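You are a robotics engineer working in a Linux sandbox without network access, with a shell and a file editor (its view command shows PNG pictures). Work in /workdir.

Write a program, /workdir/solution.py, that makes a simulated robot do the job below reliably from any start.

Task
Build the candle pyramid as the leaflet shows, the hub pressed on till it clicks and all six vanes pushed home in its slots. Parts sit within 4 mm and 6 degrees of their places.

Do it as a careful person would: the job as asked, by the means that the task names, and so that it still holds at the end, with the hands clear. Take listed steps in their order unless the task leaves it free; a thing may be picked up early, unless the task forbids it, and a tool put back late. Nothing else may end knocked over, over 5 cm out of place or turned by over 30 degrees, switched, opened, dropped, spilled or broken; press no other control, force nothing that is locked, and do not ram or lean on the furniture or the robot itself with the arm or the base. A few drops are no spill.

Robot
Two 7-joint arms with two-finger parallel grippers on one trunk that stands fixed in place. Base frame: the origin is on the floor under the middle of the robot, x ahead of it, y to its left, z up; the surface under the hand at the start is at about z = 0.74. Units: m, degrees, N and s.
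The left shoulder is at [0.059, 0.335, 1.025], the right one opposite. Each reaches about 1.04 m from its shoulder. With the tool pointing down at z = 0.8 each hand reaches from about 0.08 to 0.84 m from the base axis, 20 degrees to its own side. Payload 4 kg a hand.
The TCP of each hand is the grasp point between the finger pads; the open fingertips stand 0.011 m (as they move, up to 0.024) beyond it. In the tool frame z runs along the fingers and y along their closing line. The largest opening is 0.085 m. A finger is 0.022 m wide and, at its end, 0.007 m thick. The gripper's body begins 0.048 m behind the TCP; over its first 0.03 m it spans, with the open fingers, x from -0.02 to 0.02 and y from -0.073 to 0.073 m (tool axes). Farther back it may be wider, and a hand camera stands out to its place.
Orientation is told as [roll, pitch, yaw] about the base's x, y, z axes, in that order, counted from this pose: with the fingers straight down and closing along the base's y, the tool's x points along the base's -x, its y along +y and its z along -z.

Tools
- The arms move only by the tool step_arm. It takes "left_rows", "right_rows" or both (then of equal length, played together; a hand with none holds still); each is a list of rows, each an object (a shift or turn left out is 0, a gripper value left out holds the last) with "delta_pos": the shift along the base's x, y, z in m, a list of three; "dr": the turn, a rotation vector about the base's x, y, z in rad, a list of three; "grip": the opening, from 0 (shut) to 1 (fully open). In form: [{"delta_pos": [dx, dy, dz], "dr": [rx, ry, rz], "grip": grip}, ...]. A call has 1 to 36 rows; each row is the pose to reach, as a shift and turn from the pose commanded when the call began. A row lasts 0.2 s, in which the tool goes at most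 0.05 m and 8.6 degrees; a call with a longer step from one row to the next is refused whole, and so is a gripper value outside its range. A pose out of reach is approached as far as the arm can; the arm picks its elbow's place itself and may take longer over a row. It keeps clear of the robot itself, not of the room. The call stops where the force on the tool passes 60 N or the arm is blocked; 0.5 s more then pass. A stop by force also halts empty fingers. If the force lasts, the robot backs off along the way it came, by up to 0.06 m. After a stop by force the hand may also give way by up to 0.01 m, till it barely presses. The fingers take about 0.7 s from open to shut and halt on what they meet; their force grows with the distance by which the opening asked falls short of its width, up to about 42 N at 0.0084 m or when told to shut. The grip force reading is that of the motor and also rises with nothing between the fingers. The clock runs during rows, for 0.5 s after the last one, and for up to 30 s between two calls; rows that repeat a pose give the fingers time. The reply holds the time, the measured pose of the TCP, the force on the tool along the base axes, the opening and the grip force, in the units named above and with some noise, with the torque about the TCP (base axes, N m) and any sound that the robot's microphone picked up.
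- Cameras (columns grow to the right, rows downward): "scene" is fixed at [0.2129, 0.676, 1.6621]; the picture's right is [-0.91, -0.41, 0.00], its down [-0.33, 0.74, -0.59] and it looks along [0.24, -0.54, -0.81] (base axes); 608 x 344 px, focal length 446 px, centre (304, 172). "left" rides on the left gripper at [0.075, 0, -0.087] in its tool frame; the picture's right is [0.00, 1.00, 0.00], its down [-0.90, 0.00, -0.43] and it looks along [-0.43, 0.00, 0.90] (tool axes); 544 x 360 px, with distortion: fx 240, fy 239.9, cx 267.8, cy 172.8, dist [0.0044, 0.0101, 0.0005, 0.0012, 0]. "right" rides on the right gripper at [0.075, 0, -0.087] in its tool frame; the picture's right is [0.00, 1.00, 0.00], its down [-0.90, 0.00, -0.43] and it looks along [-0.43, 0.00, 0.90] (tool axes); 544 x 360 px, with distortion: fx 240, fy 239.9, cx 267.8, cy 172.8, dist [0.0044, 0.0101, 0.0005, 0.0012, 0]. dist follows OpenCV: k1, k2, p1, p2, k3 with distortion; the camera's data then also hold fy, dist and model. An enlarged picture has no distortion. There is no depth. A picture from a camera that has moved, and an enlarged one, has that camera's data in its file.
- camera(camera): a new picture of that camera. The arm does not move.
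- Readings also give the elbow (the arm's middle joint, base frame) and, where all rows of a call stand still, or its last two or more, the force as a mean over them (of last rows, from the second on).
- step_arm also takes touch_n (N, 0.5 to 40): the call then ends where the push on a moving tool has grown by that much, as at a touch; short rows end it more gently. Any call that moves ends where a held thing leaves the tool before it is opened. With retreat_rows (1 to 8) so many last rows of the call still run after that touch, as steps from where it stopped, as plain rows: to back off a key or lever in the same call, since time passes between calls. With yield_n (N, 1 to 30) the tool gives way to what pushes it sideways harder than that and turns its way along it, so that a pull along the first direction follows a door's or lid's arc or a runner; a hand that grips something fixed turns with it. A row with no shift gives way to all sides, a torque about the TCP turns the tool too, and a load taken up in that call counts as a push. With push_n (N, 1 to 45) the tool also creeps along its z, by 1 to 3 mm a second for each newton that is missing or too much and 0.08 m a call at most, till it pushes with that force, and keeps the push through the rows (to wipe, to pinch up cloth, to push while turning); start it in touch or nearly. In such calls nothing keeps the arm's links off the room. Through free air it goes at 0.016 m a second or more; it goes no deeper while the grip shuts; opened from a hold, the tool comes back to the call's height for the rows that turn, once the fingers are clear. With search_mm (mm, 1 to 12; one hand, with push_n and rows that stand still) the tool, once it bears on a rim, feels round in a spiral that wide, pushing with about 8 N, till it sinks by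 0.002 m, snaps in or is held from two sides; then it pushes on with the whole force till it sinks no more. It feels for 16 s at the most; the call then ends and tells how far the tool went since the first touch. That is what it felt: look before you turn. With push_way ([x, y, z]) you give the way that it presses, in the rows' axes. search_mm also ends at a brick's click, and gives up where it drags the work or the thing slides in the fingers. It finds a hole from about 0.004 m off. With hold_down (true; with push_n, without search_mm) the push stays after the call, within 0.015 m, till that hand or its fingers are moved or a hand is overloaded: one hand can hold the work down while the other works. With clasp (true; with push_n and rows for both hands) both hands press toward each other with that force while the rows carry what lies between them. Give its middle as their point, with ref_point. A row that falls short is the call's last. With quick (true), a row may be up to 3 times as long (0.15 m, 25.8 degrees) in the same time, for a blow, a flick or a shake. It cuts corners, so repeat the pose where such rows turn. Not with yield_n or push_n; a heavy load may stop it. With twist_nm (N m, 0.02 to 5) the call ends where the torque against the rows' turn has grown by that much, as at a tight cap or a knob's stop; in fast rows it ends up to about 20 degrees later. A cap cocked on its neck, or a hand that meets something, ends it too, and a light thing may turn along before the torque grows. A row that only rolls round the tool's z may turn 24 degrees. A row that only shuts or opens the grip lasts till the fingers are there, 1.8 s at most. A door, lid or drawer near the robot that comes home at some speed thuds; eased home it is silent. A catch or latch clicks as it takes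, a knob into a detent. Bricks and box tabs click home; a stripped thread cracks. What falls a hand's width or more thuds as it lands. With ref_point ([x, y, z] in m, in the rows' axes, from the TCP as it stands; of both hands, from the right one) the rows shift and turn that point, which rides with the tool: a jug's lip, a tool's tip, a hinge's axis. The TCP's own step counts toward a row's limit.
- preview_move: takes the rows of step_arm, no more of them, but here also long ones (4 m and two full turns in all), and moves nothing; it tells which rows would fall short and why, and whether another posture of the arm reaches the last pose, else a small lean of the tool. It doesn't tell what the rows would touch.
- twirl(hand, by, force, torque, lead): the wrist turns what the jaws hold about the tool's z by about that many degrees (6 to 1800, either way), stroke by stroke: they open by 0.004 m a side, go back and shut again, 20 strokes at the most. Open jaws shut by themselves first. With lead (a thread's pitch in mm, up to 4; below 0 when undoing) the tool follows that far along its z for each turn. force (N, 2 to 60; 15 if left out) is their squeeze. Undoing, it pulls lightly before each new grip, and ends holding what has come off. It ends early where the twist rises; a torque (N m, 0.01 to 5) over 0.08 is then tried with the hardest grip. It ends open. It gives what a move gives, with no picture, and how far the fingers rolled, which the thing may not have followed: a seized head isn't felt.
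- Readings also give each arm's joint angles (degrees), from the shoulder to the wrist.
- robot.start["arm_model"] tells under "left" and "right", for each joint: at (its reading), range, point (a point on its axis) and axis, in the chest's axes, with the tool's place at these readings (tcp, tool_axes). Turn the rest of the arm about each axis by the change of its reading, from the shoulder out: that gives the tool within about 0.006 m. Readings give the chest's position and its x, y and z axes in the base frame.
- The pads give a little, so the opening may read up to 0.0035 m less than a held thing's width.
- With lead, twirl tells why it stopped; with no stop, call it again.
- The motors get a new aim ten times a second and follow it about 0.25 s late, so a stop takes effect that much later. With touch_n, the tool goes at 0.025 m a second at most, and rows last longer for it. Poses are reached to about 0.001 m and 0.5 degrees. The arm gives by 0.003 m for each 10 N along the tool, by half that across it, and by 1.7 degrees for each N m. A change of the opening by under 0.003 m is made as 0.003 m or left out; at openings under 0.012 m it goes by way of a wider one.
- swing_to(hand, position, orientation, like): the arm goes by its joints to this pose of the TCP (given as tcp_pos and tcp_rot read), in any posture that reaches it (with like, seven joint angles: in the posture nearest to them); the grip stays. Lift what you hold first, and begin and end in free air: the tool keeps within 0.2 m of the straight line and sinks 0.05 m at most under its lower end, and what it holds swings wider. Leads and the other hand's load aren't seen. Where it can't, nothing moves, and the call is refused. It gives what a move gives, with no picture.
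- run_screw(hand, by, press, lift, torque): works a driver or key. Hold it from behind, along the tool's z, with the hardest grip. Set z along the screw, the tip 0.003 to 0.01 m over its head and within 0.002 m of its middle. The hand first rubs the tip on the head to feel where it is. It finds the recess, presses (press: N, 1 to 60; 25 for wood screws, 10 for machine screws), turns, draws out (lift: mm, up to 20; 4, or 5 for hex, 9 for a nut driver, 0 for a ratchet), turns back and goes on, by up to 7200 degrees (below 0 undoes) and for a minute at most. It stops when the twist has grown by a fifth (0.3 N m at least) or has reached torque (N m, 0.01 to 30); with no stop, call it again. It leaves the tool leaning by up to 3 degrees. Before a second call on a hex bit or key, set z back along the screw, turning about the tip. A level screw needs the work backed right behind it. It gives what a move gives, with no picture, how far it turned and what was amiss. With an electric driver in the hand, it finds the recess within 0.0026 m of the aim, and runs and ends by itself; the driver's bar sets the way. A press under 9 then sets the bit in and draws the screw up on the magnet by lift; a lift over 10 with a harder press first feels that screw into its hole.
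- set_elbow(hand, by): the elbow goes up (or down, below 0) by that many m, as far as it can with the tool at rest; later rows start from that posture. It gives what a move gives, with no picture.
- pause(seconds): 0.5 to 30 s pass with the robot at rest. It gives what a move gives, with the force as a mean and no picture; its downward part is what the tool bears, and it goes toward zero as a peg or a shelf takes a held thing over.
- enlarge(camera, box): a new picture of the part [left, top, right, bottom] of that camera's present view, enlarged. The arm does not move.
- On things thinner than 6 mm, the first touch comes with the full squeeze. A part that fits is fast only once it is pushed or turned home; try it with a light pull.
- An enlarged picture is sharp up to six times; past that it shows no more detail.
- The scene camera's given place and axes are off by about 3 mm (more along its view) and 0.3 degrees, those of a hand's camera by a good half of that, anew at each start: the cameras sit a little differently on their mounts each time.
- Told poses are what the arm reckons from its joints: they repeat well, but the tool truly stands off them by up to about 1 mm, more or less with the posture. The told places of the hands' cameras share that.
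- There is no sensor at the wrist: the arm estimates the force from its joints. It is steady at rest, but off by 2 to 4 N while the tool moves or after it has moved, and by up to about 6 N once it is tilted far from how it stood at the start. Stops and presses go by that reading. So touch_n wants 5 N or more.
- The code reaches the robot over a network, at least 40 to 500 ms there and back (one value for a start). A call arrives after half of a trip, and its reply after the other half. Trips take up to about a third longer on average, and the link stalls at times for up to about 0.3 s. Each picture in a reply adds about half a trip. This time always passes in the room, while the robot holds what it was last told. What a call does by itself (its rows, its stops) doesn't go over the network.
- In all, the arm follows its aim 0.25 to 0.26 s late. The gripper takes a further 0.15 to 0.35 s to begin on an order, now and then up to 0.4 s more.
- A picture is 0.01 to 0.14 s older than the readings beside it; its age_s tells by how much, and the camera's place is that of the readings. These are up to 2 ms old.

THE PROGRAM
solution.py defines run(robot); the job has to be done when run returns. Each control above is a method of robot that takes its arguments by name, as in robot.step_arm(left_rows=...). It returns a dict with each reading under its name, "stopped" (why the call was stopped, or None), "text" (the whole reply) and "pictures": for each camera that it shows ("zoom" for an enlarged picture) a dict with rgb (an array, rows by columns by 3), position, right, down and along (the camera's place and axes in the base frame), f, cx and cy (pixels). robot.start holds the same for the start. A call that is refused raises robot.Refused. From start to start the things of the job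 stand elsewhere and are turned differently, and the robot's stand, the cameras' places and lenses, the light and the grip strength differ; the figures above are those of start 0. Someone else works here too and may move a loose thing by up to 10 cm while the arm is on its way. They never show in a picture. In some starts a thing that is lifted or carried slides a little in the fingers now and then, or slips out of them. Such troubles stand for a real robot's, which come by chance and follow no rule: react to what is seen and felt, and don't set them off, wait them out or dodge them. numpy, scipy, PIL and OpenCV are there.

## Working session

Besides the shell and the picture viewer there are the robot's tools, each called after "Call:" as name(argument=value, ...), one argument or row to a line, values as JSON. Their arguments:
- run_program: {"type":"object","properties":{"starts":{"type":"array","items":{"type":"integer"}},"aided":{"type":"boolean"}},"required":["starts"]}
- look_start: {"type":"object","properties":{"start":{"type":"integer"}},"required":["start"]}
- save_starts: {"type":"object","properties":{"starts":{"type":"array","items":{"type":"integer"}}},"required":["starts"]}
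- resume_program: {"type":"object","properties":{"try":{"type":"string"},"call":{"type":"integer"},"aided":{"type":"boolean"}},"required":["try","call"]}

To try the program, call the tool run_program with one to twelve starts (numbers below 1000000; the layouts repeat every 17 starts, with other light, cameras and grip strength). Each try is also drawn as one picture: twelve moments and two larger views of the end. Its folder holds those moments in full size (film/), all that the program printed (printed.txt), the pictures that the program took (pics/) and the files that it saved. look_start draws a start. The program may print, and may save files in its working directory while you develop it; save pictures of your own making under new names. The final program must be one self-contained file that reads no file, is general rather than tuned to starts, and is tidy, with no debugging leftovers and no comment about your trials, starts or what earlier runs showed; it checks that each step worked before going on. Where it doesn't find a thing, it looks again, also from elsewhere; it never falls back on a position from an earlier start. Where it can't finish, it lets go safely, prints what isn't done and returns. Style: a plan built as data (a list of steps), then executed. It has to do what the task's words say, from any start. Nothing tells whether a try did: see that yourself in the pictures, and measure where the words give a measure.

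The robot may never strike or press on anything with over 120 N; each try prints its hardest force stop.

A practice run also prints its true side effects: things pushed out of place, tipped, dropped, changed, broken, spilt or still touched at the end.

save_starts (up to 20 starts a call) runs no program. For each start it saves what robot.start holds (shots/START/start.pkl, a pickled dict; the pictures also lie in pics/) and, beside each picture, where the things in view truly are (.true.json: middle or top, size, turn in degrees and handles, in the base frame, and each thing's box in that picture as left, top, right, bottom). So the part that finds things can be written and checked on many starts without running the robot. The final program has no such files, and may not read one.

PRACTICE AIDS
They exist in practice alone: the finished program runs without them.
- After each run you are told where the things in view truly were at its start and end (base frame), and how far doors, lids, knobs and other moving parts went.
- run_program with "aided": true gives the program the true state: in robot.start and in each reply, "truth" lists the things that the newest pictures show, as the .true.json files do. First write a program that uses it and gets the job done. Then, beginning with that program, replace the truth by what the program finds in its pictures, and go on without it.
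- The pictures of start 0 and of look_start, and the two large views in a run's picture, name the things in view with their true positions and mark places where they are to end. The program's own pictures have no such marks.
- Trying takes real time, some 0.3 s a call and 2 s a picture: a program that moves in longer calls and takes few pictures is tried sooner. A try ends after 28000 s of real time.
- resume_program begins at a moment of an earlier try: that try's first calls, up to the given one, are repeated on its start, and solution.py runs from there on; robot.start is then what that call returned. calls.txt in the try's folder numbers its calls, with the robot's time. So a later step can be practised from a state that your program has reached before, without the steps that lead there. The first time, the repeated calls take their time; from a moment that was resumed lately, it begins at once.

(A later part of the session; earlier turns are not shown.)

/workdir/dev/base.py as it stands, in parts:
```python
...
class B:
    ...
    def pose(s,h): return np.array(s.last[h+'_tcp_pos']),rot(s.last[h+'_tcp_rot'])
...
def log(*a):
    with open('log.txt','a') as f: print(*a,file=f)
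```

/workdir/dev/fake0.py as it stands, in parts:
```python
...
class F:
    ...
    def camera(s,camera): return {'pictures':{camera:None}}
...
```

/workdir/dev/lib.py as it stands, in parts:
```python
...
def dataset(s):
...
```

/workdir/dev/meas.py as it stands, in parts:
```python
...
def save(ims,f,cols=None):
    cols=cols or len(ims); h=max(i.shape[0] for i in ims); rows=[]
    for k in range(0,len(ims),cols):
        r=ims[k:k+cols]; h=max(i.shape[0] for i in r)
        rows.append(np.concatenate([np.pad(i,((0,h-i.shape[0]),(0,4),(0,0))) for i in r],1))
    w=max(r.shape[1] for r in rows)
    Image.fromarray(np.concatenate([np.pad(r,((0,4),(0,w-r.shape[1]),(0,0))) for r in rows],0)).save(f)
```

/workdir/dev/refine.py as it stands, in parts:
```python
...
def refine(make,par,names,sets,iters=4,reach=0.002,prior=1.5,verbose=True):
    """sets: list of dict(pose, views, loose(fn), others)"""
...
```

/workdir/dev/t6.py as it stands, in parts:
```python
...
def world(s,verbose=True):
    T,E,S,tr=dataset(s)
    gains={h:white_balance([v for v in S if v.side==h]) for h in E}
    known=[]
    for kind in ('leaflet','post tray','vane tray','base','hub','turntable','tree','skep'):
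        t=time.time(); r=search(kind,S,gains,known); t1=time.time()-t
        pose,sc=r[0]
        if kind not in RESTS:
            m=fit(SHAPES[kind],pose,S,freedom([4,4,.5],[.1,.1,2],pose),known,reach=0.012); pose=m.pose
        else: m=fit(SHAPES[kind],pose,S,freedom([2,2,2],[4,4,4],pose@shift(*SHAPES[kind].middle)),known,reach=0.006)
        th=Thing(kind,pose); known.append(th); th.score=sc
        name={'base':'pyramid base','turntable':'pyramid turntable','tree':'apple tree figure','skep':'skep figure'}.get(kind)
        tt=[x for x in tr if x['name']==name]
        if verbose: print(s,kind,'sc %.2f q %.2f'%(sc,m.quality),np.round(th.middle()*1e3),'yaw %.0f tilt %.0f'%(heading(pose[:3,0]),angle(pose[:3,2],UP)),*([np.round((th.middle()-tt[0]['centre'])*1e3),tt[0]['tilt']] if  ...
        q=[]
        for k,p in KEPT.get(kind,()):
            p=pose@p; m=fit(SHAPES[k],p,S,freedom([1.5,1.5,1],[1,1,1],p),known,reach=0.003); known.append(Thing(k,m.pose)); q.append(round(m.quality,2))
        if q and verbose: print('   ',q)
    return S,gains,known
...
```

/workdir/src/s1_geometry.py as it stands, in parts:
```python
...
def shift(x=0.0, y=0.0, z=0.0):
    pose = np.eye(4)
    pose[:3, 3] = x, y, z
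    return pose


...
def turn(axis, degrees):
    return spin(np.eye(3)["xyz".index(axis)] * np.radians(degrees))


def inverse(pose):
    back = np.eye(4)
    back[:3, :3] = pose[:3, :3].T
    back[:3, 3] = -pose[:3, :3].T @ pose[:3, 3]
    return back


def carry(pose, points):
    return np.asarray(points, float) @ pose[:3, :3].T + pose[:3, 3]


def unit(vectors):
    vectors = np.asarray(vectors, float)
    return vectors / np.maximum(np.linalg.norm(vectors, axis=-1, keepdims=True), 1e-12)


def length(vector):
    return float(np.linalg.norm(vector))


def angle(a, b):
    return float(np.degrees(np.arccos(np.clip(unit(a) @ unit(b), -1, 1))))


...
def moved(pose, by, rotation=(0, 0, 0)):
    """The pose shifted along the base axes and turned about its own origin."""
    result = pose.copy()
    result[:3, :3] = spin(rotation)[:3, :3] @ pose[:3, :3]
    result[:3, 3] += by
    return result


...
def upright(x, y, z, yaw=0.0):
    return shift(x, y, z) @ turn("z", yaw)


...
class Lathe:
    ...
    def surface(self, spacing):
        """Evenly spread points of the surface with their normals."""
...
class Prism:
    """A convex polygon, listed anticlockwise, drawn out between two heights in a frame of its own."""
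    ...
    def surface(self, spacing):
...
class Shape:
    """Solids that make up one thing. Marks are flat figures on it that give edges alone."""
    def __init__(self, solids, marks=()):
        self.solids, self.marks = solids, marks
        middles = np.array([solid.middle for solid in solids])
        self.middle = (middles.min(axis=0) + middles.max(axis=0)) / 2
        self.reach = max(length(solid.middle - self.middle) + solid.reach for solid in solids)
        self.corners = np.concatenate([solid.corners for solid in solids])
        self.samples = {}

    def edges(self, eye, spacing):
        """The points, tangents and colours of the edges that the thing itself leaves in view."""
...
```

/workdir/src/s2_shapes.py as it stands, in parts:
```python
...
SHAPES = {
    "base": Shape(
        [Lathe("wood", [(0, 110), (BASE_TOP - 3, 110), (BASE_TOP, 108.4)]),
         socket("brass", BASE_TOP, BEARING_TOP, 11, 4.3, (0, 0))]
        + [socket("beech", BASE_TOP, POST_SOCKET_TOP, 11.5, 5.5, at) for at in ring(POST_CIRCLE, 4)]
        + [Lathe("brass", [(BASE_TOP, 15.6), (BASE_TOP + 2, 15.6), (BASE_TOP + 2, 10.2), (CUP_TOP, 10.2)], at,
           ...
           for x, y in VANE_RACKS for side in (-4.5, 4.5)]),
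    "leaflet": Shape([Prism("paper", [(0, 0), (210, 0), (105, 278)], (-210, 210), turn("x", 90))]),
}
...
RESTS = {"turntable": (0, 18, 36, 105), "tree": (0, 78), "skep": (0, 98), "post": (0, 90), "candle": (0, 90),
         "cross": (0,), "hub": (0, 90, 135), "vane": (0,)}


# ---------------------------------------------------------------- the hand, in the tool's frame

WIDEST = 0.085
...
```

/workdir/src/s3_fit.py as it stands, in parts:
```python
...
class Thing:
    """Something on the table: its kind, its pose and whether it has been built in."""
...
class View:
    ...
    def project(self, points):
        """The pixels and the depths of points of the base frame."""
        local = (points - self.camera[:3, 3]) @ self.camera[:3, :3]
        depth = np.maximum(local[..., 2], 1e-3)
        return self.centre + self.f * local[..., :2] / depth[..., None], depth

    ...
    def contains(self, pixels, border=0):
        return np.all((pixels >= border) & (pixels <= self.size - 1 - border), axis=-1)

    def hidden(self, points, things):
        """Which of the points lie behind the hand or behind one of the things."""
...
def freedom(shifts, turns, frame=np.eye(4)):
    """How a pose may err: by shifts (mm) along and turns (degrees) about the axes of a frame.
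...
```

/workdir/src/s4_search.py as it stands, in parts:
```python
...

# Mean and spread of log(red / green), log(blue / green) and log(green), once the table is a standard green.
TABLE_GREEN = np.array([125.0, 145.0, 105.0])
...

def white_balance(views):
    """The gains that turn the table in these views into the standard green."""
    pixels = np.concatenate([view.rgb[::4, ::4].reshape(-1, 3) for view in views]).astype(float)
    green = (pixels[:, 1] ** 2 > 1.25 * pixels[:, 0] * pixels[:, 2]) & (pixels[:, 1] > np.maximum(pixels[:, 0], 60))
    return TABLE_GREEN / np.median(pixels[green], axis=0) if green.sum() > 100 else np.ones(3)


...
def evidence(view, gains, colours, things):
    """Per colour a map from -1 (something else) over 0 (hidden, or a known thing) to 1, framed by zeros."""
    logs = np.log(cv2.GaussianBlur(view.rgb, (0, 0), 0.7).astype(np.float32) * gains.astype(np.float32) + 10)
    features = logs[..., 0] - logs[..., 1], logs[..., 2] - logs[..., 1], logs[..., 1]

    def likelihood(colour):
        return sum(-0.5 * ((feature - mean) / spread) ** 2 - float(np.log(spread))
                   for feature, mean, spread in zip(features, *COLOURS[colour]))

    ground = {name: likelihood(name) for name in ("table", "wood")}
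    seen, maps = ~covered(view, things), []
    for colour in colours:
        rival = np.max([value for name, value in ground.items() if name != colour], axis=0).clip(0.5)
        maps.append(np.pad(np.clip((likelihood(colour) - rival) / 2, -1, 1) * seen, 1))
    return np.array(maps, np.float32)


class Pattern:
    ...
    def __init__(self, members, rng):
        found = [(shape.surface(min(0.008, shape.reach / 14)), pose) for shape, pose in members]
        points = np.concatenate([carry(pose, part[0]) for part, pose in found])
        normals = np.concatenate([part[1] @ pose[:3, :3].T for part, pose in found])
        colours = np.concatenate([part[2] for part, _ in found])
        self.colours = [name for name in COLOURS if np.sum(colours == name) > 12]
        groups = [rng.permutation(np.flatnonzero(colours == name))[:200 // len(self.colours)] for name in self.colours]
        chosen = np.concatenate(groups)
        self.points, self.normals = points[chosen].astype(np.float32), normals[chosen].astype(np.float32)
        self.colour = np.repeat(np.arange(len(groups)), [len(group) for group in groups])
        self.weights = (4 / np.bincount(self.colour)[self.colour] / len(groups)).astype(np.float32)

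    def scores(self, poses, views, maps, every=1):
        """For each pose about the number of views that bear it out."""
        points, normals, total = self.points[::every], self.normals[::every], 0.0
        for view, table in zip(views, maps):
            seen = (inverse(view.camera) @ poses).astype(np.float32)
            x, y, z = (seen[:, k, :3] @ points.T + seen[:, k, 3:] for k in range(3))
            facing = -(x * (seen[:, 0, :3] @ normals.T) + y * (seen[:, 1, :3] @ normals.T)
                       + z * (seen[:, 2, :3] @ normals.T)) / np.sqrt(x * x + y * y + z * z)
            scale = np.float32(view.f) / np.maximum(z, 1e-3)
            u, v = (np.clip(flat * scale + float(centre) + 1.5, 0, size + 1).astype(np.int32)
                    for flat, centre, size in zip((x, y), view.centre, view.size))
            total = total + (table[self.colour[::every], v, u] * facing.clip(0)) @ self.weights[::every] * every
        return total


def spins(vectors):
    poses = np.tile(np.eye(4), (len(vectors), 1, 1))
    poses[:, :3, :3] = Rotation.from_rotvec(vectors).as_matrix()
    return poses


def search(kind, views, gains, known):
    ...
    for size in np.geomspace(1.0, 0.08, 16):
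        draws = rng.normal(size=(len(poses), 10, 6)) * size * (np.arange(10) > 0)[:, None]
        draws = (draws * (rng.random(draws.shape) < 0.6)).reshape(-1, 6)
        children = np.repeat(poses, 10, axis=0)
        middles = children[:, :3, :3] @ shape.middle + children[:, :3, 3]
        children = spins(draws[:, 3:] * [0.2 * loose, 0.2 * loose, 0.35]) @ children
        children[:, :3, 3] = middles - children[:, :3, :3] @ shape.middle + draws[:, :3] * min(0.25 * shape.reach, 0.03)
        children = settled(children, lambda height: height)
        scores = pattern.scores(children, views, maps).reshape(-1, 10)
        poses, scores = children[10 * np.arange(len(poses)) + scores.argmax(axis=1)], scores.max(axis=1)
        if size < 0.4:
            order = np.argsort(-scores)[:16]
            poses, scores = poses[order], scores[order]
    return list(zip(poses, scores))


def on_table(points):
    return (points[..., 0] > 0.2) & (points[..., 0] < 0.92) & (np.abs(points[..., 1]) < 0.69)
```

View /workdir/pics/m.png

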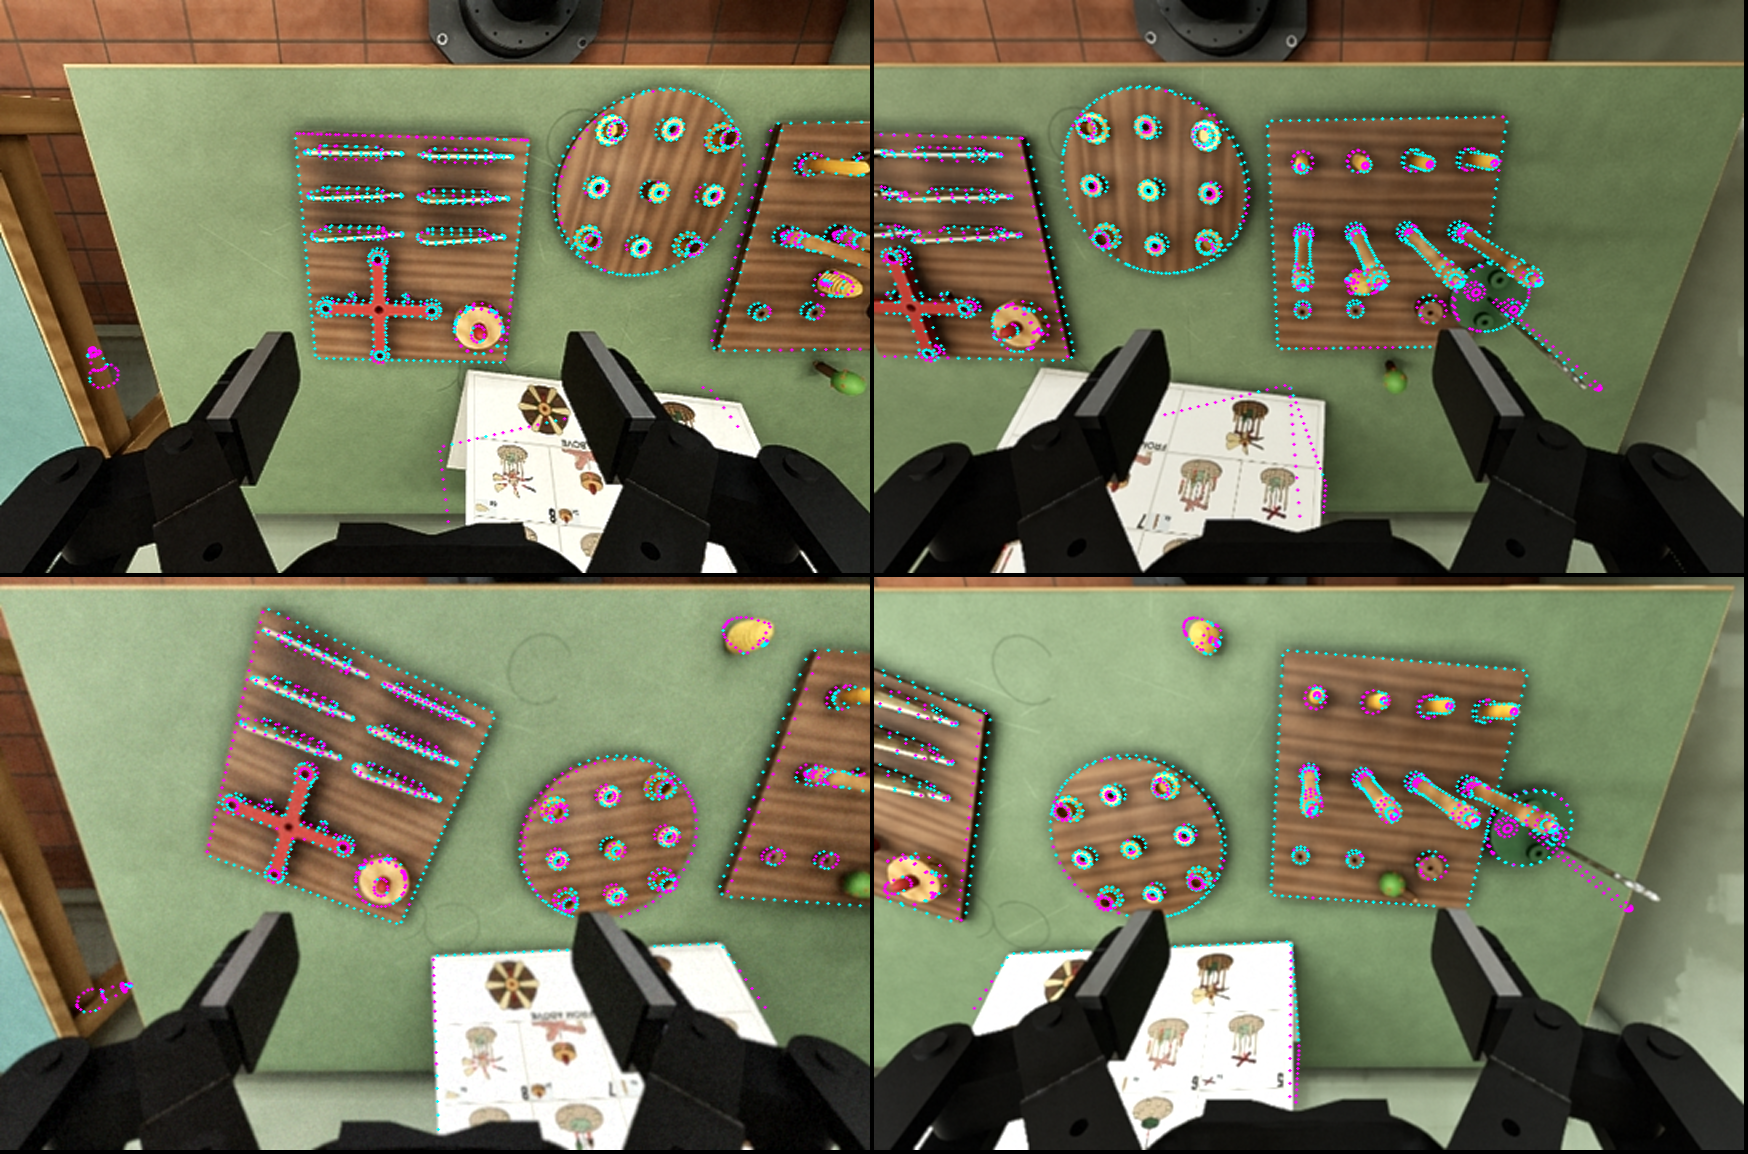

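```bash
cd /workdir/dev && cat > t7.py <<'EOF'
from t6 import *
acc={}
for s in (17,18,19,20,21,22,23,24,25):
    T,E,S,tr=dataset(s)
    S,gains,known=world(s,False)
    known=[t for t in known if t.kind not in('tree','skep')]
    for kind,name,h in(('tree','apple tree figure',65),('skep','skep figure',44)):
        t=[x for x in tr if x['name']==name][0]
        if t['tilt']<5: known.append(Thing(kind,upright(*t['centre'][:2],t['foot_top_z'][0])))
    for v in S:
        logs=np.log(cv2.GaussianBlur(v.rgb,(0,0),0.7).astype(np.float32)*gains[v.side].astype(np.float32)+10)
        F=np.dstack([logs[...,0]-logs[...,1],logs[...,2]-logs[...,1],logs[...,1]])
        for t in known:
            P,N,C=t.shape.surface(min(0.008,t.shape.reach/14)); P=carry(t.pose,P); N=N@t.pose[:3,:3].T
            fac=np.sum(N*unit(v.camera[:3,3]-P),1); px,d=v.project(P)
            ok=(fac>np.random.rand(len(P))*0.7+0.3)&v.contains(px,2)&(d>0.05)
            if not ok.any(): continue
            ok[ok]=~v.hidden(P[ok],known)
            f=F[np.rint(px[ok,1]).astype(int),np.rint(px[ok,0]).astype(int)]
            for c in set(C[ok]): acc.setdefault(c,[]).append(f[C[ok]==c])
        g=np.random.rand(2000,3)*[.66,1.3,0]+[.23,-.65,.74]; px,d=v.project(g); ok=v.contains(px,2)&(d>.05); ok[ok]=~v.hidden(g[ok],known)
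        acc.setdefault('table',[]).append(F[np.rint(px[ok,1]).astype(int),np.rint(px[ok,0]).astype(int)])
import matplotlib
EOF
sed -i 's/^import matplotlib$//' t7.py; cat >> t7.py <<'EOF'
im=np.full((900,1800,3),255,np.uint8)
for i,c in enumerate(acc):
    a=np.concatenate(acc[c]); m=np.median(a,0); sd=(np.percentile(a,85,0)-np.percentile(a,15,0))/2.07
    print(f'    "{c}": (({m[0]:.2f}, {m[1]:.2f}, {m[2]:.2f}), ({sd[0]:.2f}, {sd[1]:.2f}, {sd[2]:.2f})),',len(a))
    col=tuple(int(x) for x in cv2.cvtColor(np.uint8([[[i*180//len(acc),255,255-90*(i%2)]]]),cv2.COLOR_HSV2RGB)[0,0])
    for p in a[np.random.permutation(len(a))[:700]]:
        cv2.circle(im,(int(350+p[0]*420),int(150-p[1]*480)),2,col,-1); cv2.circle(im,(int(1800-(5.8-p[2])*330),int(150-p[1]*480)),2,col,-1)
    cv2.putText(im,c,(10,20+i*20),0,0.6,col,2)
save([im],'/workdir/pics/m.png')
EOF
OMP_NUM_THREADS=1 python3 t7.py
```

```text
    "paper": ((0.00, -0.06, 5.46), (0.04, 0.07, 0.25)), 26451
    "wood": ((0.28, -0.32, 4.67), (0.04, 0.05, 0.23)), 75363
    "beech": ((0.24, -0.46, 5.07), (0.10, 0.13, 0.36)), 1871
    "wax": ((0.29, -0.92, 5.13), (0.10, 0.21, 0.41)), 2775
    "red": ((0.85, -0.15, 4.42), (0.13, 0.04, 0.25)), 5933
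    "veneer": ((0.06, -0.20, 5.26), (0.05, 0.10, 0.28)), 2203
    "brass": ((0.20, -0.67, 5.06), (0.16, 0.31, 0.50)), 1209
    "maple": ((0.17, -0.40, 5.23), (0.06, 0.05, 0.24)), 8045
    "leaf": ((-0.37, -0.80, 5.15), (0.10, 0.12, 0.25)), 1514
    "bark": ((0.19, -0.54, 3.66), (0.20, 0.13, 0.38)), 148
    "straw": ((0.18, -0.76, 5.29), (0.06, 0.09, 0.20)), 1703
    "table": ((-0.14, -0.31, 5.02), (0.03, 0.03, 0.16)), 41371
    "fir": ((-0.40, -0.45, 4.64), (0.08, 0.08, 0.23)), 2864
    "steel": ((-0.14, -0.32, 4.87), (0.15, 0.12, 0.35)), 143
```

View /workdir/pics/m.png

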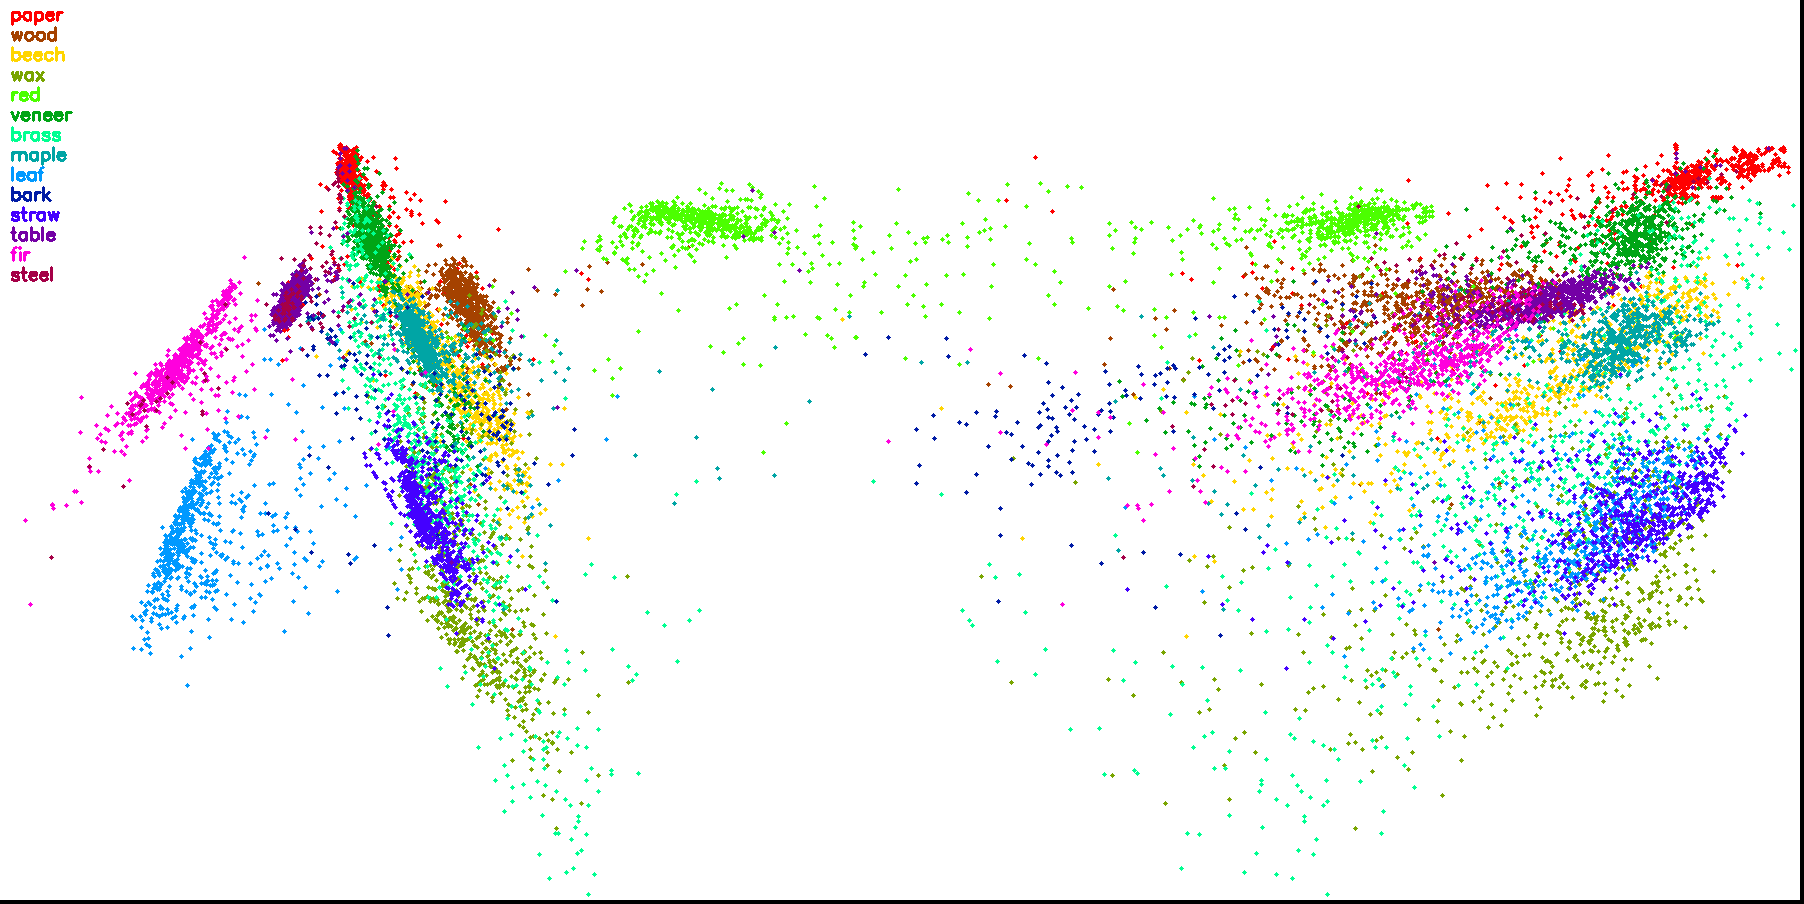

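```bash
cd /workdir && python3 - <<'EOF'
p='dev/t7.py'
s=open(p).read()
s=s.replace("F=np.dstack([logs[...,0]-logs[...,1],logs[...,2]-logs[...,1],logs[...,1]])","r,b=logs[...,0]-logs[...,1],logs[...,1]-logs[...,2]; F=np.dstack([np.degrees(np.arctan2(r,b)),np.hypot(r,b),logs[...,1]])")
s=s.replace("sd=(np.percentile(a,85,0)-np.percentile(a,15,0))/2.07","sd=(np.percentile(a,92,0)-np.percentile(a,8,0))/2.8; m=(np.percentile(a,80,0)+np.percentile(a,20,0))/2")
s=s[:s.index("    col=tuple")]
open(p,'w').write(s)
EOF
cd dev; OMP_NUM_THREADS=1 python3 t7.py
```

```text
    "paper": ((2.75, 0.08, 5.43), (32.55, 0.10, 0.29)), 26607
    "wood": ((40.65, 0.43, 4.64), (4.01, 0.06, 0.24)), 75088
    "beech": ((26.99, 0.52, 5.04), (4.70, 0.15, 0.37)), 1870
    "wax": ((18.00, 0.93, 5.04), (5.02, 0.22, 0.40)), 2781
    "red": ((79.16, 0.87, 4.37), (3.69, 0.17, 0.36)), 5917
    "veneer": ((17.06, 0.22, 5.16), (6.68, 0.16, 0.37)), 2201
    "brass": ((15.18, 0.68, 5.02), (7.49, 0.37, 0.49)), 1217
    "maple": ((24.27, 0.45, 5.17), (7.17, 0.09, 0.30)), 8057
    "leaf": ((-23.63, 0.87, 5.10), (6.16, 0.12, 0.25)), 1574
    "bark": ((15.12, 0.57, 3.78), (16.20, 0.15, 0.38)), 147
    "straw": ((13.67, 0.79, 5.28), (2.92, 0.10, 0.24)), 1736
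    "table": ((-23.36, 0.34, 5.00), (6.04, 0.04, 0.18)), 41067
    "fir": ((-42.09, 0.60, 4.61), (2.98, 0.11, 0.24)), 2894
    "steel": ((-21.93, 0.38, 4.67), (12.78, 0.20, 0.39)), 113
```

```bash
cd /workdir && python3 - <<'EOF'
p='src/s4_search.py'
s=open(p).read()
a=s.index('# Mean and spread'); b=s.index('def white_balance')
s=s[:a]+'''# Mean and spread of hue (from yellow toward red), chroma and log brightness, once the table is a standard green.
TABLE_GREEN = np.array([125.0, 145.0, 105.0])
COLOURS = {
    "table": ((-23.5, 0.34, 4.95), (4.5, 0.045, 0.28)),
    "wood": ((40.5, 0.44, 4.55), (4.5, 0.07, 0.36)),
    "paper": ((0.0, 0.05, 5.45), (60.0, 0.06, 0.2)),
    "red": ((79.0, 0.88, 4.3), (4.5, 0.18, 0.4)),
    "wax": ((18.0, 1.0, 5.0), (4.0, 0.22, 0.4)),
    "brass": ((16.0, 0.75, 5.0), (7.0, 0.35, 0.45)),
    "beech": ((27.0, 0.55, 5.0), (4.0, 0.16, 0.37)),
    "maple": ((24.0, 0.48, 5.1), (4.0, 0.12, 0.35)),
    "veneer": ((17.0, 0.28, 5.15), (5.5, 0.16, 0.4)),
    "straw": ((14.0, 0.8, 5.2), (3.5, 0.13, 0.3)),
    "leaf": ((-24.0, 0.87, 5.0), (6.0, 0.14, 0.35)),
    "fir": ((-42.0, 0.62, 4.55), (4.0, 0.13, 0.3)),
    "bark": ((28.0, 0.57, 3.8), (14.0, 0.15, 0.35)),
}


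'''+s[b:]
s=s.replace('''    features = logs[..., 0] - logs[..., 1], logs[..., 2] - logs[..., 1], logs[..., 1]
''','''    redness, yellowness = logs[..., 0] - logs[..., 1], logs[..., 1] - logs[..., 2]
    features = np.degrees(np.arctan2(redness, yellowness)), np.hypot(redness, yellowness), logs[..., 1]
''')
s=s.replace("axis=0).clip(0.5)","axis=0).clip(-4.0)")
s=s.replace('''    return np.array(maps, np.float32)
''','''    return np.maximum(maps, np.max(maps, axis=0).clip(None, 0)).astype(np.float32)
''')
s=s.replace('''        scores = pattern.scores(children, views, maps).reshape(-1, 10)''','''        scores = (pattern.scores(children, views, maps) * on_table(middles)).reshape(-1, 10)''')
open(p,'w').write(s)
p='src/s1_geometry.py'
s=open(p).read()
s=s.replace('''        middles = np.array([solid.middle for solid in solids])
        self.middle = (middles.min(axis=0) + middles.max(axis=0)) / 2
        self.reach = max(length(solid.middle - self.middle) + solid.reach for solid in solids)
        self.corners = np.concatenate([solid.corners for solid in solids])
''','''        self.corners = np.concatenate([solid.corners for solid in solids])
        self.middle = (self.corners.min(axis=0) + self.corners.max(axis=0)) / 2
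        self.reach = float(np.linalg.norm(self.corners - self.middle, axis=1).max())
''')
open(p,'w').write(s)
EOF
cd dev; OMP_NUM_THREADS=1 python3 t6.py 17 18 19 20 21 22 23 24 25 | grep -v -e tray -e '^   ' -e base | cut -c1-110; cat > t8.py <<'EOF'
from t6 import *
from refine import refine
sets=[]
for s in (19,20,21,24,25):
    S,g,known=world(s,False)
    sets.append(dict(pose=known[0].pose,views=S,loose=lambda T:freedom([5,5,.3],[.1,.1,1],T),reach=0.012))
refine(lambda p:Shape([Prism("paper", [(105-p['d'], 0), (105+p['d'], 0), (105, p['h'])], (-p['w'], p['w']), turn("x", 90))]),dict(d=105,h=278,w=210),['d','h','w'],sets,iters=6,reach=0.012,prior=15)
EOF
OMP_NUM_THREADS=1 python3 t8.py
```

```text
17 leaflet sc 1.68 q 0.12 [852.  32. 879.] yaw 10 tilt 0 t 0.1 0.1
17 hub sc 1.96 q 0.35 [ 580. -160.  760.] yaw -12 tilt 143 t 0.2 0.1
17 turntable sc 5.40 q 0.51 [535. 464. 844.] yaw 14 tilt 0 [-1.  4.  0.] 0 t 0.1 0.1
17 tree sc 2.92 q 0.07 [ 501. -677.  775.] yaw 83 tilt 106 [ -146. -1019.     2.] 0 t 0.2 0.1
17 skep sc 2.99 q 0.37 [508. 292. 775.] yaw -22 tilt 46 [-1.  1. -2.] 0 t 0.2 0.1
18 leaflet sc 1.76 q 0.40 [ 760. -113.  879.] yaw -177 tilt 0 t 0.1 0.1
18 hub sc 1.39 q 0.55 [264. -83. 766.] yaw 177 tilt 4 t 0.2 0.1
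18 turntable sc 4.68 q 0.43 [464. 535. 844.] yaw -118 tilt 2 [-2.  4. -0.] 0 t 0.1 0.1
18 tree sc 2.08 q 0.16 [ 518. -682.  766.] yaw 111 tilt 92 [-118. -971.   -7.] 0 t 0.2 0.1
18 skep sc 2.80 q 0.58 [561. 486. 761.] yaw -27 tilt 25 [ 0.  3. -1.] 0 t 0.1 0.1
19 leaflet sc 1.59 q 0.08 [878. -49. 879.] yaw 6 tilt 0 t 0.1 0.1
19 hub sc 2.06 q 0.59 [ 546. -136.  776.] yaw -84 tilt 6 t 0.2 0.1
19 turntable sc 2.39 q 0.36 [717. 460. 840.] yaw -121 tilt 24 [ 5. -3.  2.] 21 t 0.1 0.1
19 tree sc 2.95 q 0.06 [ 542. -652.  776.] yaw 92 tilt 123 [ 248. -887.    3.] 0 t 0.2 0.1
19 skep sc 1.90 q 0.28 [ 767. -153.  764.] yaw -86 tilt 89 [ 405. -213.    2.] 0 t 0.2 0.1
20 leaflet sc 1.86 q 0.49 [769.  -4. 879.] yaw -177 tilt 0 t 0.1 0.1
20 hub sc 2.02 q 0.50 [ 540. -283.  772.] yaw -124 tilt 10 t 0.2 0.1
20 turntable sc 5.33 q 0.42 [475. 505. 844.] yaw 165 tilt 1 [ 2.  1. -0.] 0 t 0.1 0.1
20 tree sc 1.92 q 0.13 [ 525. -686.  768.] yaw -54 tilt 79 [  -30. -1033.     1.] 78 t 0.2 0.1
20 skep sc 1.56 q 0.78 [261. 116. 762.] yaw 82 tilt 7 [-0.  1.  0.] 0 t 0.1 0.1
21 leaflet sc 1.89 q 0.22 [772.  53. 879.] yaw -1 tilt 0 t 0.1 0.1
21 hub sc 1.97 q 0.48 [580. -90. 766.] yaw -171 tilt 5 t 0.1 0.1
21 turntable sc 4.82 q 0.49 [528. 507. 839.] yaw 172 tilt 20 [-1.  6.  1.] 19 t 0.1 0.1
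21 tree sc 1.96 q 0.09 [ 519. -688.  762.] yaw -58 tilt 94 [ -59. -822.  -11.] 0 t 0.1 0.1
21 skep sc 2.71 q 0.38 [465. 327. 771.] yaw -68 tilt 72 [ 4.  0. -6.] 0 t 0.1 0.1
22 leaflet sc 1.65 q 0.48 [786. -63. 879.] yaw -179 tilt 0 t 0.1 0.1
22 hub sc 2.10 q 0.61 [ 500. -220.  778.] yaw -165 tilt 3 t 0.1 0.1
22 turntable sc 5.85 q 0.52 [456. 427. 844.] yaw -175 tilt 2 [ 0. -1. -0.] 0 t 0.1 0.1
22 tree sc 1.23 q 0.67 [344. 419. 773.] yaw -22 tilt 4 [-2.  1. -0.] 0 t 0.1 0.1
22 skep sc 2.73 q 0.38 [551. 135. 775.] yaw -157 tilt 40 [ 1. -1. -2.] 0 t 0.1 0.1
23 leaflet sc 2.33 q 0.21 [803. -39. 879.] yaw 179 tilt 0 t 0.1 0.1
23 hub sc 1.35 q 0.37 [ 333. -171.  773.] yaw -44 tilt 8 t 0.2 0.1
23 turntable sc 5.79 q 0.24 [623. 357. 843.] yaw -129 tilt 7 [ 4.  9. -1.] 0 t 0.1 0.1
23 tree sc 0.71 q 0.11 [733. 591. 769.] yaw 116 tilt 73 [434. 556.  -4.] 0 t 0.2 0.1
23 skep sc 3.29 q 0.60 [281. 125. 755.] yaw 91 tilt 95 [-1.  0.  2.] 100 t 0.1 0.1
24 leaflet sc 1.80 q 0.09 [836. -93. 879.] yaw 10 tilt 0 t 0.2 0.1
24 hub sc 1.53 q 0.64 [ 587. -245.  778.] yaw -153 tilt 2 t 0.2 0.1
24 turntable sc 3.60 q 0.25 [568. 418. 839.] yaw 26 tilt 39 [-12.   2.   1.] 38 t 0.1 0.1
24 tree sc 0.94 q 0.36 [ 743. -189.  761.] yaw 73 tilt 65 [ 451. -280.  -12.] 0 t 0.2 0.1
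24 skep sc 2.65 q 0.37 [387. 420. 760.] yaw 1 tilt 32 [ 0.  1. -2.] 0 t 0.1 0.1
25 leaflet sc 1.65 q 0.24 [853.  -3. 879.] yaw -2 tilt 0 t 0.2 0.1
25 hub sc 2.18 q 0.47 [ 570. -200.  771.] yaw -73 tilt 15 t 0.2 0.1
25 turntable sc 4.86 q 0.47 [661. 409. 844.] yaw 135 tilt 1 [2. 4. 0.] 0 t 0.1 0.1
25 tree sc 2.06 q 0.10 [ 517. -688.  766.] yaw 63 tilt 86 [ -83. -830.   14.] 78 t 0.2 0.1
25 skep sc 4.00 q 0.61 [697. 276. 755.] yaw -90 tilt 90 [2. 0. 2.] 97 t 0.2 0.1
0 q 0.255 d=105.46 h=277.95 w=211.05
1 q 0.383 d=107.11 h=276.20 w=211.10
2 q 0.415 d=108.18 h=275.06 w=211.02
3 q 0.426 d=108.81 h=274.97 w=211.20
4 q 0.444 d=109.64 h=274.42 w=211.29
5 q 0.455 d=109.96 h=274.32 w=211.36
sd d=1.57 h=1.65 w=0.17
```

```bash
cd /workdir && python3 - <<'EOF'
p='src/s4_search.py'
s=open(p).read()
s=s.replace('''    "bark": ((28.0, 0.57, 3.8), (14.0, 0.15, 0.35)),
''','')
a=s.index('        self.weights ='); b=s.index('def spins')
s=s[:a]+'''
    def scores(self, poses, views, maps, every=1):
        """For each pose how much of the views bears it out, above all in its weakest colour."""
        points, normals, colour = self.points[::every], self.normals[::every], self.colour[::every]
        weights, total = np.eye(len(self.colours), dtype=np.float32)[colour], 0.0
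        for view, table in zip(views, maps):
            seen = (inverse(view.camera) @ poses).astype(np.float32)
            place = [seen[:, k, :3] @ points.T + seen[:, k, 3:] for k in range(3)]
            depth = np.maximum(place[2], 0.05)
            area = -sum(place[k] * (seen[:, k, :3] @ normals.T) for k in range(3)) / depth ** 3
            u, v = (np.clip(flat / depth * float(view.f) + float(centre) + 1.5, 0, size + 1).astype(np.int32)
                    for flat, centre, size in zip(place, view.centre, view.size))
            total = total + (table[colour, v, u] * area.clip(0)) @ weights * (view.camera[2, 3] - TABLE) ** 2
        total = total / weights.sum(axis=0)
        return 2 * (total.min(axis=1) + total.mean(axis=1))


'''+s[b:]
s=s.replace('''    return list(zip(poses, scores))
''','''    return [(pose, score) for pose, score in zip(poses, scores) if score > max(0.3, 0.7 * scores[0])]
''')
s+='''

def standing(pose, shape, level):
    """The pose raised or lowered till its lowest point is at that level."""
    return moved(pose, UP * (level - carry(pose, shape.corners)[:, 2].min()))


def fit_turned(kind, pose, views, loose, others, reach):
    """The best fit among the turns about its own axis that tell the thing's sockets or slots apart."""
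    shape, (period, count) = SHAPES[kind], TURNS.get(kind, (360, 1))
    match = fit(shape, pose, views, loose(pose), others, reach)
    tries = [match.pose @ turn("z", period * k / count) for k in range(1, count)]
    fits = [fit(shape, pose, views, loose(pose), others, 0.003) for pose in tries]
    return max([match] + fits, key=lambda match: match.quality)


def identify(kind, guesses, views, others):
    """The best edge fit of a loose part near the guessed poses, in any of the ways it can rest."""
    shape = SHAPES[kind]

    def loose(pose):
        return freedom([2.5] * 3, [5] * 3, pose @ shift(*shape.middle))

    tries = []
    for pose in guesses:
        if all(angle(pose[:3, 2], other[:3, 2]) > 8 or length(pose[:3, 3] - other[:3, 3]) > 0.005 for other in tries):
            tries.append(pose)
    tries, middle = tries[:5], carry(guesses[0], shape.middle)
    if shape.reach < 0.05:
        lowest = carry(guesses[0], shape.corners)[:, 2].min()
        for tilt in RESTS[kind]:
            for yaw in range(0, 360, 24 if tilt else 360):
                pose = turn("z", yaw) @ turn("y", tilt)
                poses = [standing(moved(pose, middle - carry(pose, shape.middle)), shape, level)
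                         for level in (TABLE, TRAY_TOP)]
                tries.append(min(poses, key=lambda pose: abs(carry(pose, shape.middle)[2] - middle[2])))
    best = max((fit(shape, pose, views, loose(pose), others, 0.006) for pose in tries), key=lambda match: match.quality)
    return fit_turned(kind, best.pose, views, loose, others, 0.005)
'''
s=s.replace("        lowest = carry(guesses[0], shape.corners)[:, 2].min()\n","")
open(p,'w').write(s)
p='src/s2_shapes.py'
s=open(p).read()
s=s.replace('[(0, 0), (210, 0), (105, 278)], (-210, 210)','[(-110, 0), (110, 0), (0, 274)], (-211, 211)')
s=s.replace('''"vane": (0,)}
''','''"vane": (0,)}

# Round parts with sockets or slots: after how many degrees they repeat, and how many turns to try.
TURNS = {"turntable": (180, 10), "hub": (60, 6)}
''')
open(p,'w').write(s)
p='dev/t6.py'
s=open(p).read()
s=s.replace("else: m=fit(SHAPES[kind],pose,S,freedom([2,2,2],[4,4,4],pose@shift(*SHAPES[kind].middle)),known,reach=0.006)","else: m=identify(kind,[p for p,_ in r],S,known); pose=m.pose")
open(p,'w').write(s)
EOF
cd dev; OMP_NUM_THREADS=1 python3 t6.py 17 18 19 20 21 22 23 24 25 > /tmp/o.txt; grep -v -e tray -e '^   ' -e base /tmp/o.txt| cut -c1-110;  grep -e tray -e base /tmp/o.txt | awk '{printf "%s ", $0; print ""}' | grep -o 'sc [0-9.]* q [0-9.]*' | tr '\n' ';'
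```

```text
17 leaflet sc 3.87 q 0.11 [812.  14. 877.] yaw -0 tilt 0 t 0.1 0.1
17 hub sc 1.83 q 0.63 [ 571. -156.  777.] yaw -78 tilt 0 t 0.1 3.8
17 turntable sc 6.14 q 0.63 [535. 462. 847.] yaw 170 tilt 0 [-1.  2.  3.] 0 t 0.1 1.1
17 tree sc 1.41 q 0.42 [700. -63. 760.] yaw 38 tilt 92 [  53. -405.  -13.] 0 t 0.1 1.6
17 skep sc 3.86 q 0.92 [508. 292. 777.] yaw 0 tilt 3 [-1.  1.  0.] 0 t 0.2 1.8
18 leaflet sc 4.89 q 0.09 [ 752. -136.  877.] yaw -1 tilt 0 t 0.1 0.1
18 hub sc 2.08 q 0.59 [264. -81. 763.] yaw -163 tilt 1 t 0.1 3.5
18 turntable sc 5.45 q 0.54 [467. 533. 848.] yaw 71 tilt 1 [1. 2. 4.] 0 t 0.1 1.1
18 tree sc 1.08 q 0.57 [644. 292. 776.] yaw -52 tilt 31 [8. 3. 3.] 0 t 0.1 1.5
18 skep sc 2.18 q 0.85 [561. 483. 763.] yaw -0 tilt 2 [ 0. -0.  1.] 0 t 0.1 1.7
19 leaflet sc 3.18 q 0.08 [877. -67. 877.] yaw 13 tilt 0 t 0.1 0.1
19 hub sc 2.22 q 0.62 [ 544. -137.  778.] yaw 52 tilt 1 t 0.2 4.1
19 turntable sc 2.98 q 0.52 [713. 463. 840.] yaw -75 tilt 20 [1. 0. 2.] 21 t 0.1 1.1
19 tree sc 1.50 q 0.37 [ 770. -134.  768.] yaw 27 tilt 80 [ 476. -369.   -5.] 0 t 0.1 1.2
19 skep sc 2.14 q 0.92 [362.  61. 764.] yaw 0 tilt 0 [0. 1. 2.] 0 t 0.2 1.5
20 leaflet sc 4.01 q 0.23 [807.   3. 877.] yaw 6 tilt 0 t 0.2 0.1
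20 hub sc 1.68 q 0.62 [ 537. -280.  776.] yaw 78 tilt 3 t 0.2 4.4
20 turntable sc 6.15 q 0.54 [473. 505. 846.] yaw -160 tilt 0 [0. 1. 2.] 0 t 0.1 1.4
20 tree sc 1.65 q 0.56 [556. 349. 763.] yaw 124 tilt 80 [ 1.  2. -4.] 78 t 0.1 1.3
20 skep sc 1.78 q 0.79 [261. 115. 761.] yaw 0 tilt 1 [-0. -0. -1.] 0 t 0.1 1.1
21 leaflet sc 4.45 q 0.13 [805.  60. 877.] yaw 5 tilt 0 t 0.1 0.1
21 hub sc 1.92 q 0.52 [580. -89. 763.] yaw 5 tilt 1 t 0.2 4.7
21 turntable sc 5.45 q 0.50 [530. 504. 840.] yaw 176 tilt 19 [1. 3. 2.] 19 t 0.2 1.5
21 tree sc 1.55 q 0.46 [692. -26. 774.] yaw 44 tilt 111 [ 114. -160.    1.] 0 t 0.1 1.7
21 skep sc 3.28 q 0.51 [466. 331. 775.] yaw 177 tilt 58 [ 5.  4. -2.] 0 t 0.1 1.6
22 leaflet sc 4.18 q 0.08 [771. -99. 877.] yaw 1 tilt 0 t 0.1 0.1
22 hub sc 1.98 q 0.64 [ 501. -218.  778.] yaw 41 tilt 0 t 0.1 3.5
22 turntable sc 7.18 q 0.58 [456. 427. 848.] yaw 10 tilt 0 [-0. -1.  4.] 0 t 0.1 1.5
22 tree sc 1.49 q 0.69 [342. 420. 775.] yaw -151 tilt 16 [-4.  2.  2.] 0 t 0.1 1.6
22 skep sc 3.19 q 0.81 [550. 135. 780.] yaw -0 tilt 3 [ 0. -1.  3.] 0 t 0.2 1.8
23 leaflet sc 4.38 q 0.09 [796. -74. 877.] yaw -3 tilt 0 t 0.2 0.1
23 hub sc 1.20 q 0.54 [ 332. -172.  763.] yaw 35 tilt 2 t 0.2 3.9
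23 turntable sc 6.57 q 0.50 [621. 348. 846.] yaw -72 tilt 1 [2. 0. 2.] 0 t 0.1 1.3
23 tree sc 1.01 q 0.33 [282.  27. 766.] yaw 168 tilt 78 [-17.  -8.  -7.] 0 t 0.1 1.0
23 skep sc 5.08 q 0.59 [282. 124. 756.] yaw 85 tilt 95 [ 0. -1.  3.] 100 t 0.1 1.0
24 leaflet sc 4.32 q 0.04 [ 779. -109.  877.] yaw 3 tilt 0 t 0.1 0.1
24 hub sc 1.32 q 0.65 [ 588. -242.  777.] yaw -140 tilt 2 t 0.2 4.3
24 turntable sc 4.67 q 0.51 [581. 416. 841.] yaw 20 tilt 37 [ 1. -0.  3.] 38 t 0.2 1.6
24 tree sc 0.93 q 0.50 [293.  92. 780.] yaw -0 tilt 3 [1. 1. 7.] 0 t 0.1 1.4
24 skep sc 2.27 q 0.81 [388. 418. 765.] yaw 0 tilt 1 [ 1. -1.  3.] 0 t 0.2 1.6
25 leaflet sc 3.21 q 0.10 [868. -32. 877.] yaw 18 tilt 0 t 0.1 0.1
25 hub sc 2.13 q 0.71 [ 566. -199.  774.] yaw 95 tilt 0 t 0.2 3.9
25 turntable sc 5.76 q 0.48 [664. 413. 844.] yaw -30 tilt 6 [ 5.  8. -0.] 0 t 0.1 1.3
25 tree sc 1.42 q 0.51 [ 769. -104.  751.] yaw 0 tilt 76 [ 169. -246.   -1.] 78 t 0.1 1.7
25 skep sc 3.83 q 0.63 [695. 276. 752.] yaw -93 tilt 97 [ 0.  0. -1.] 97 t 0.1 1.8
sc 2.58 q 0.44;sc 2.68 q 0.44;sc 5.76 q 0.63;sc 2.93 q 0.48;sc 2.72 q 0.48;sc 6.61 q 0.63;sc 2.76 q 0.46;sc 2.75 q 0.42;sc 6.51 q 0.57;sc 2.75 q 0.44;sc 3.60 q 0.38;sc 7.22 q 0.44;sc 2.60 q 0.44;sc 3.03 q 0.40;sc 5.31 q 0.45;sc 2.57 q 0.42;sc 2.66 q 0.45;sc 4.38 q 0.52;sc 2.91 q 0.43;sc 2.99 q 0.49;sc 10.22 q 0.59;sc 2.69 q 0.34;sc 3.16 q 0.36;sc 6.37 q 0.50;sc 2.74 q 0.46;sc 2.76 q 0.44;sc 6.86 q 0.53;
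```

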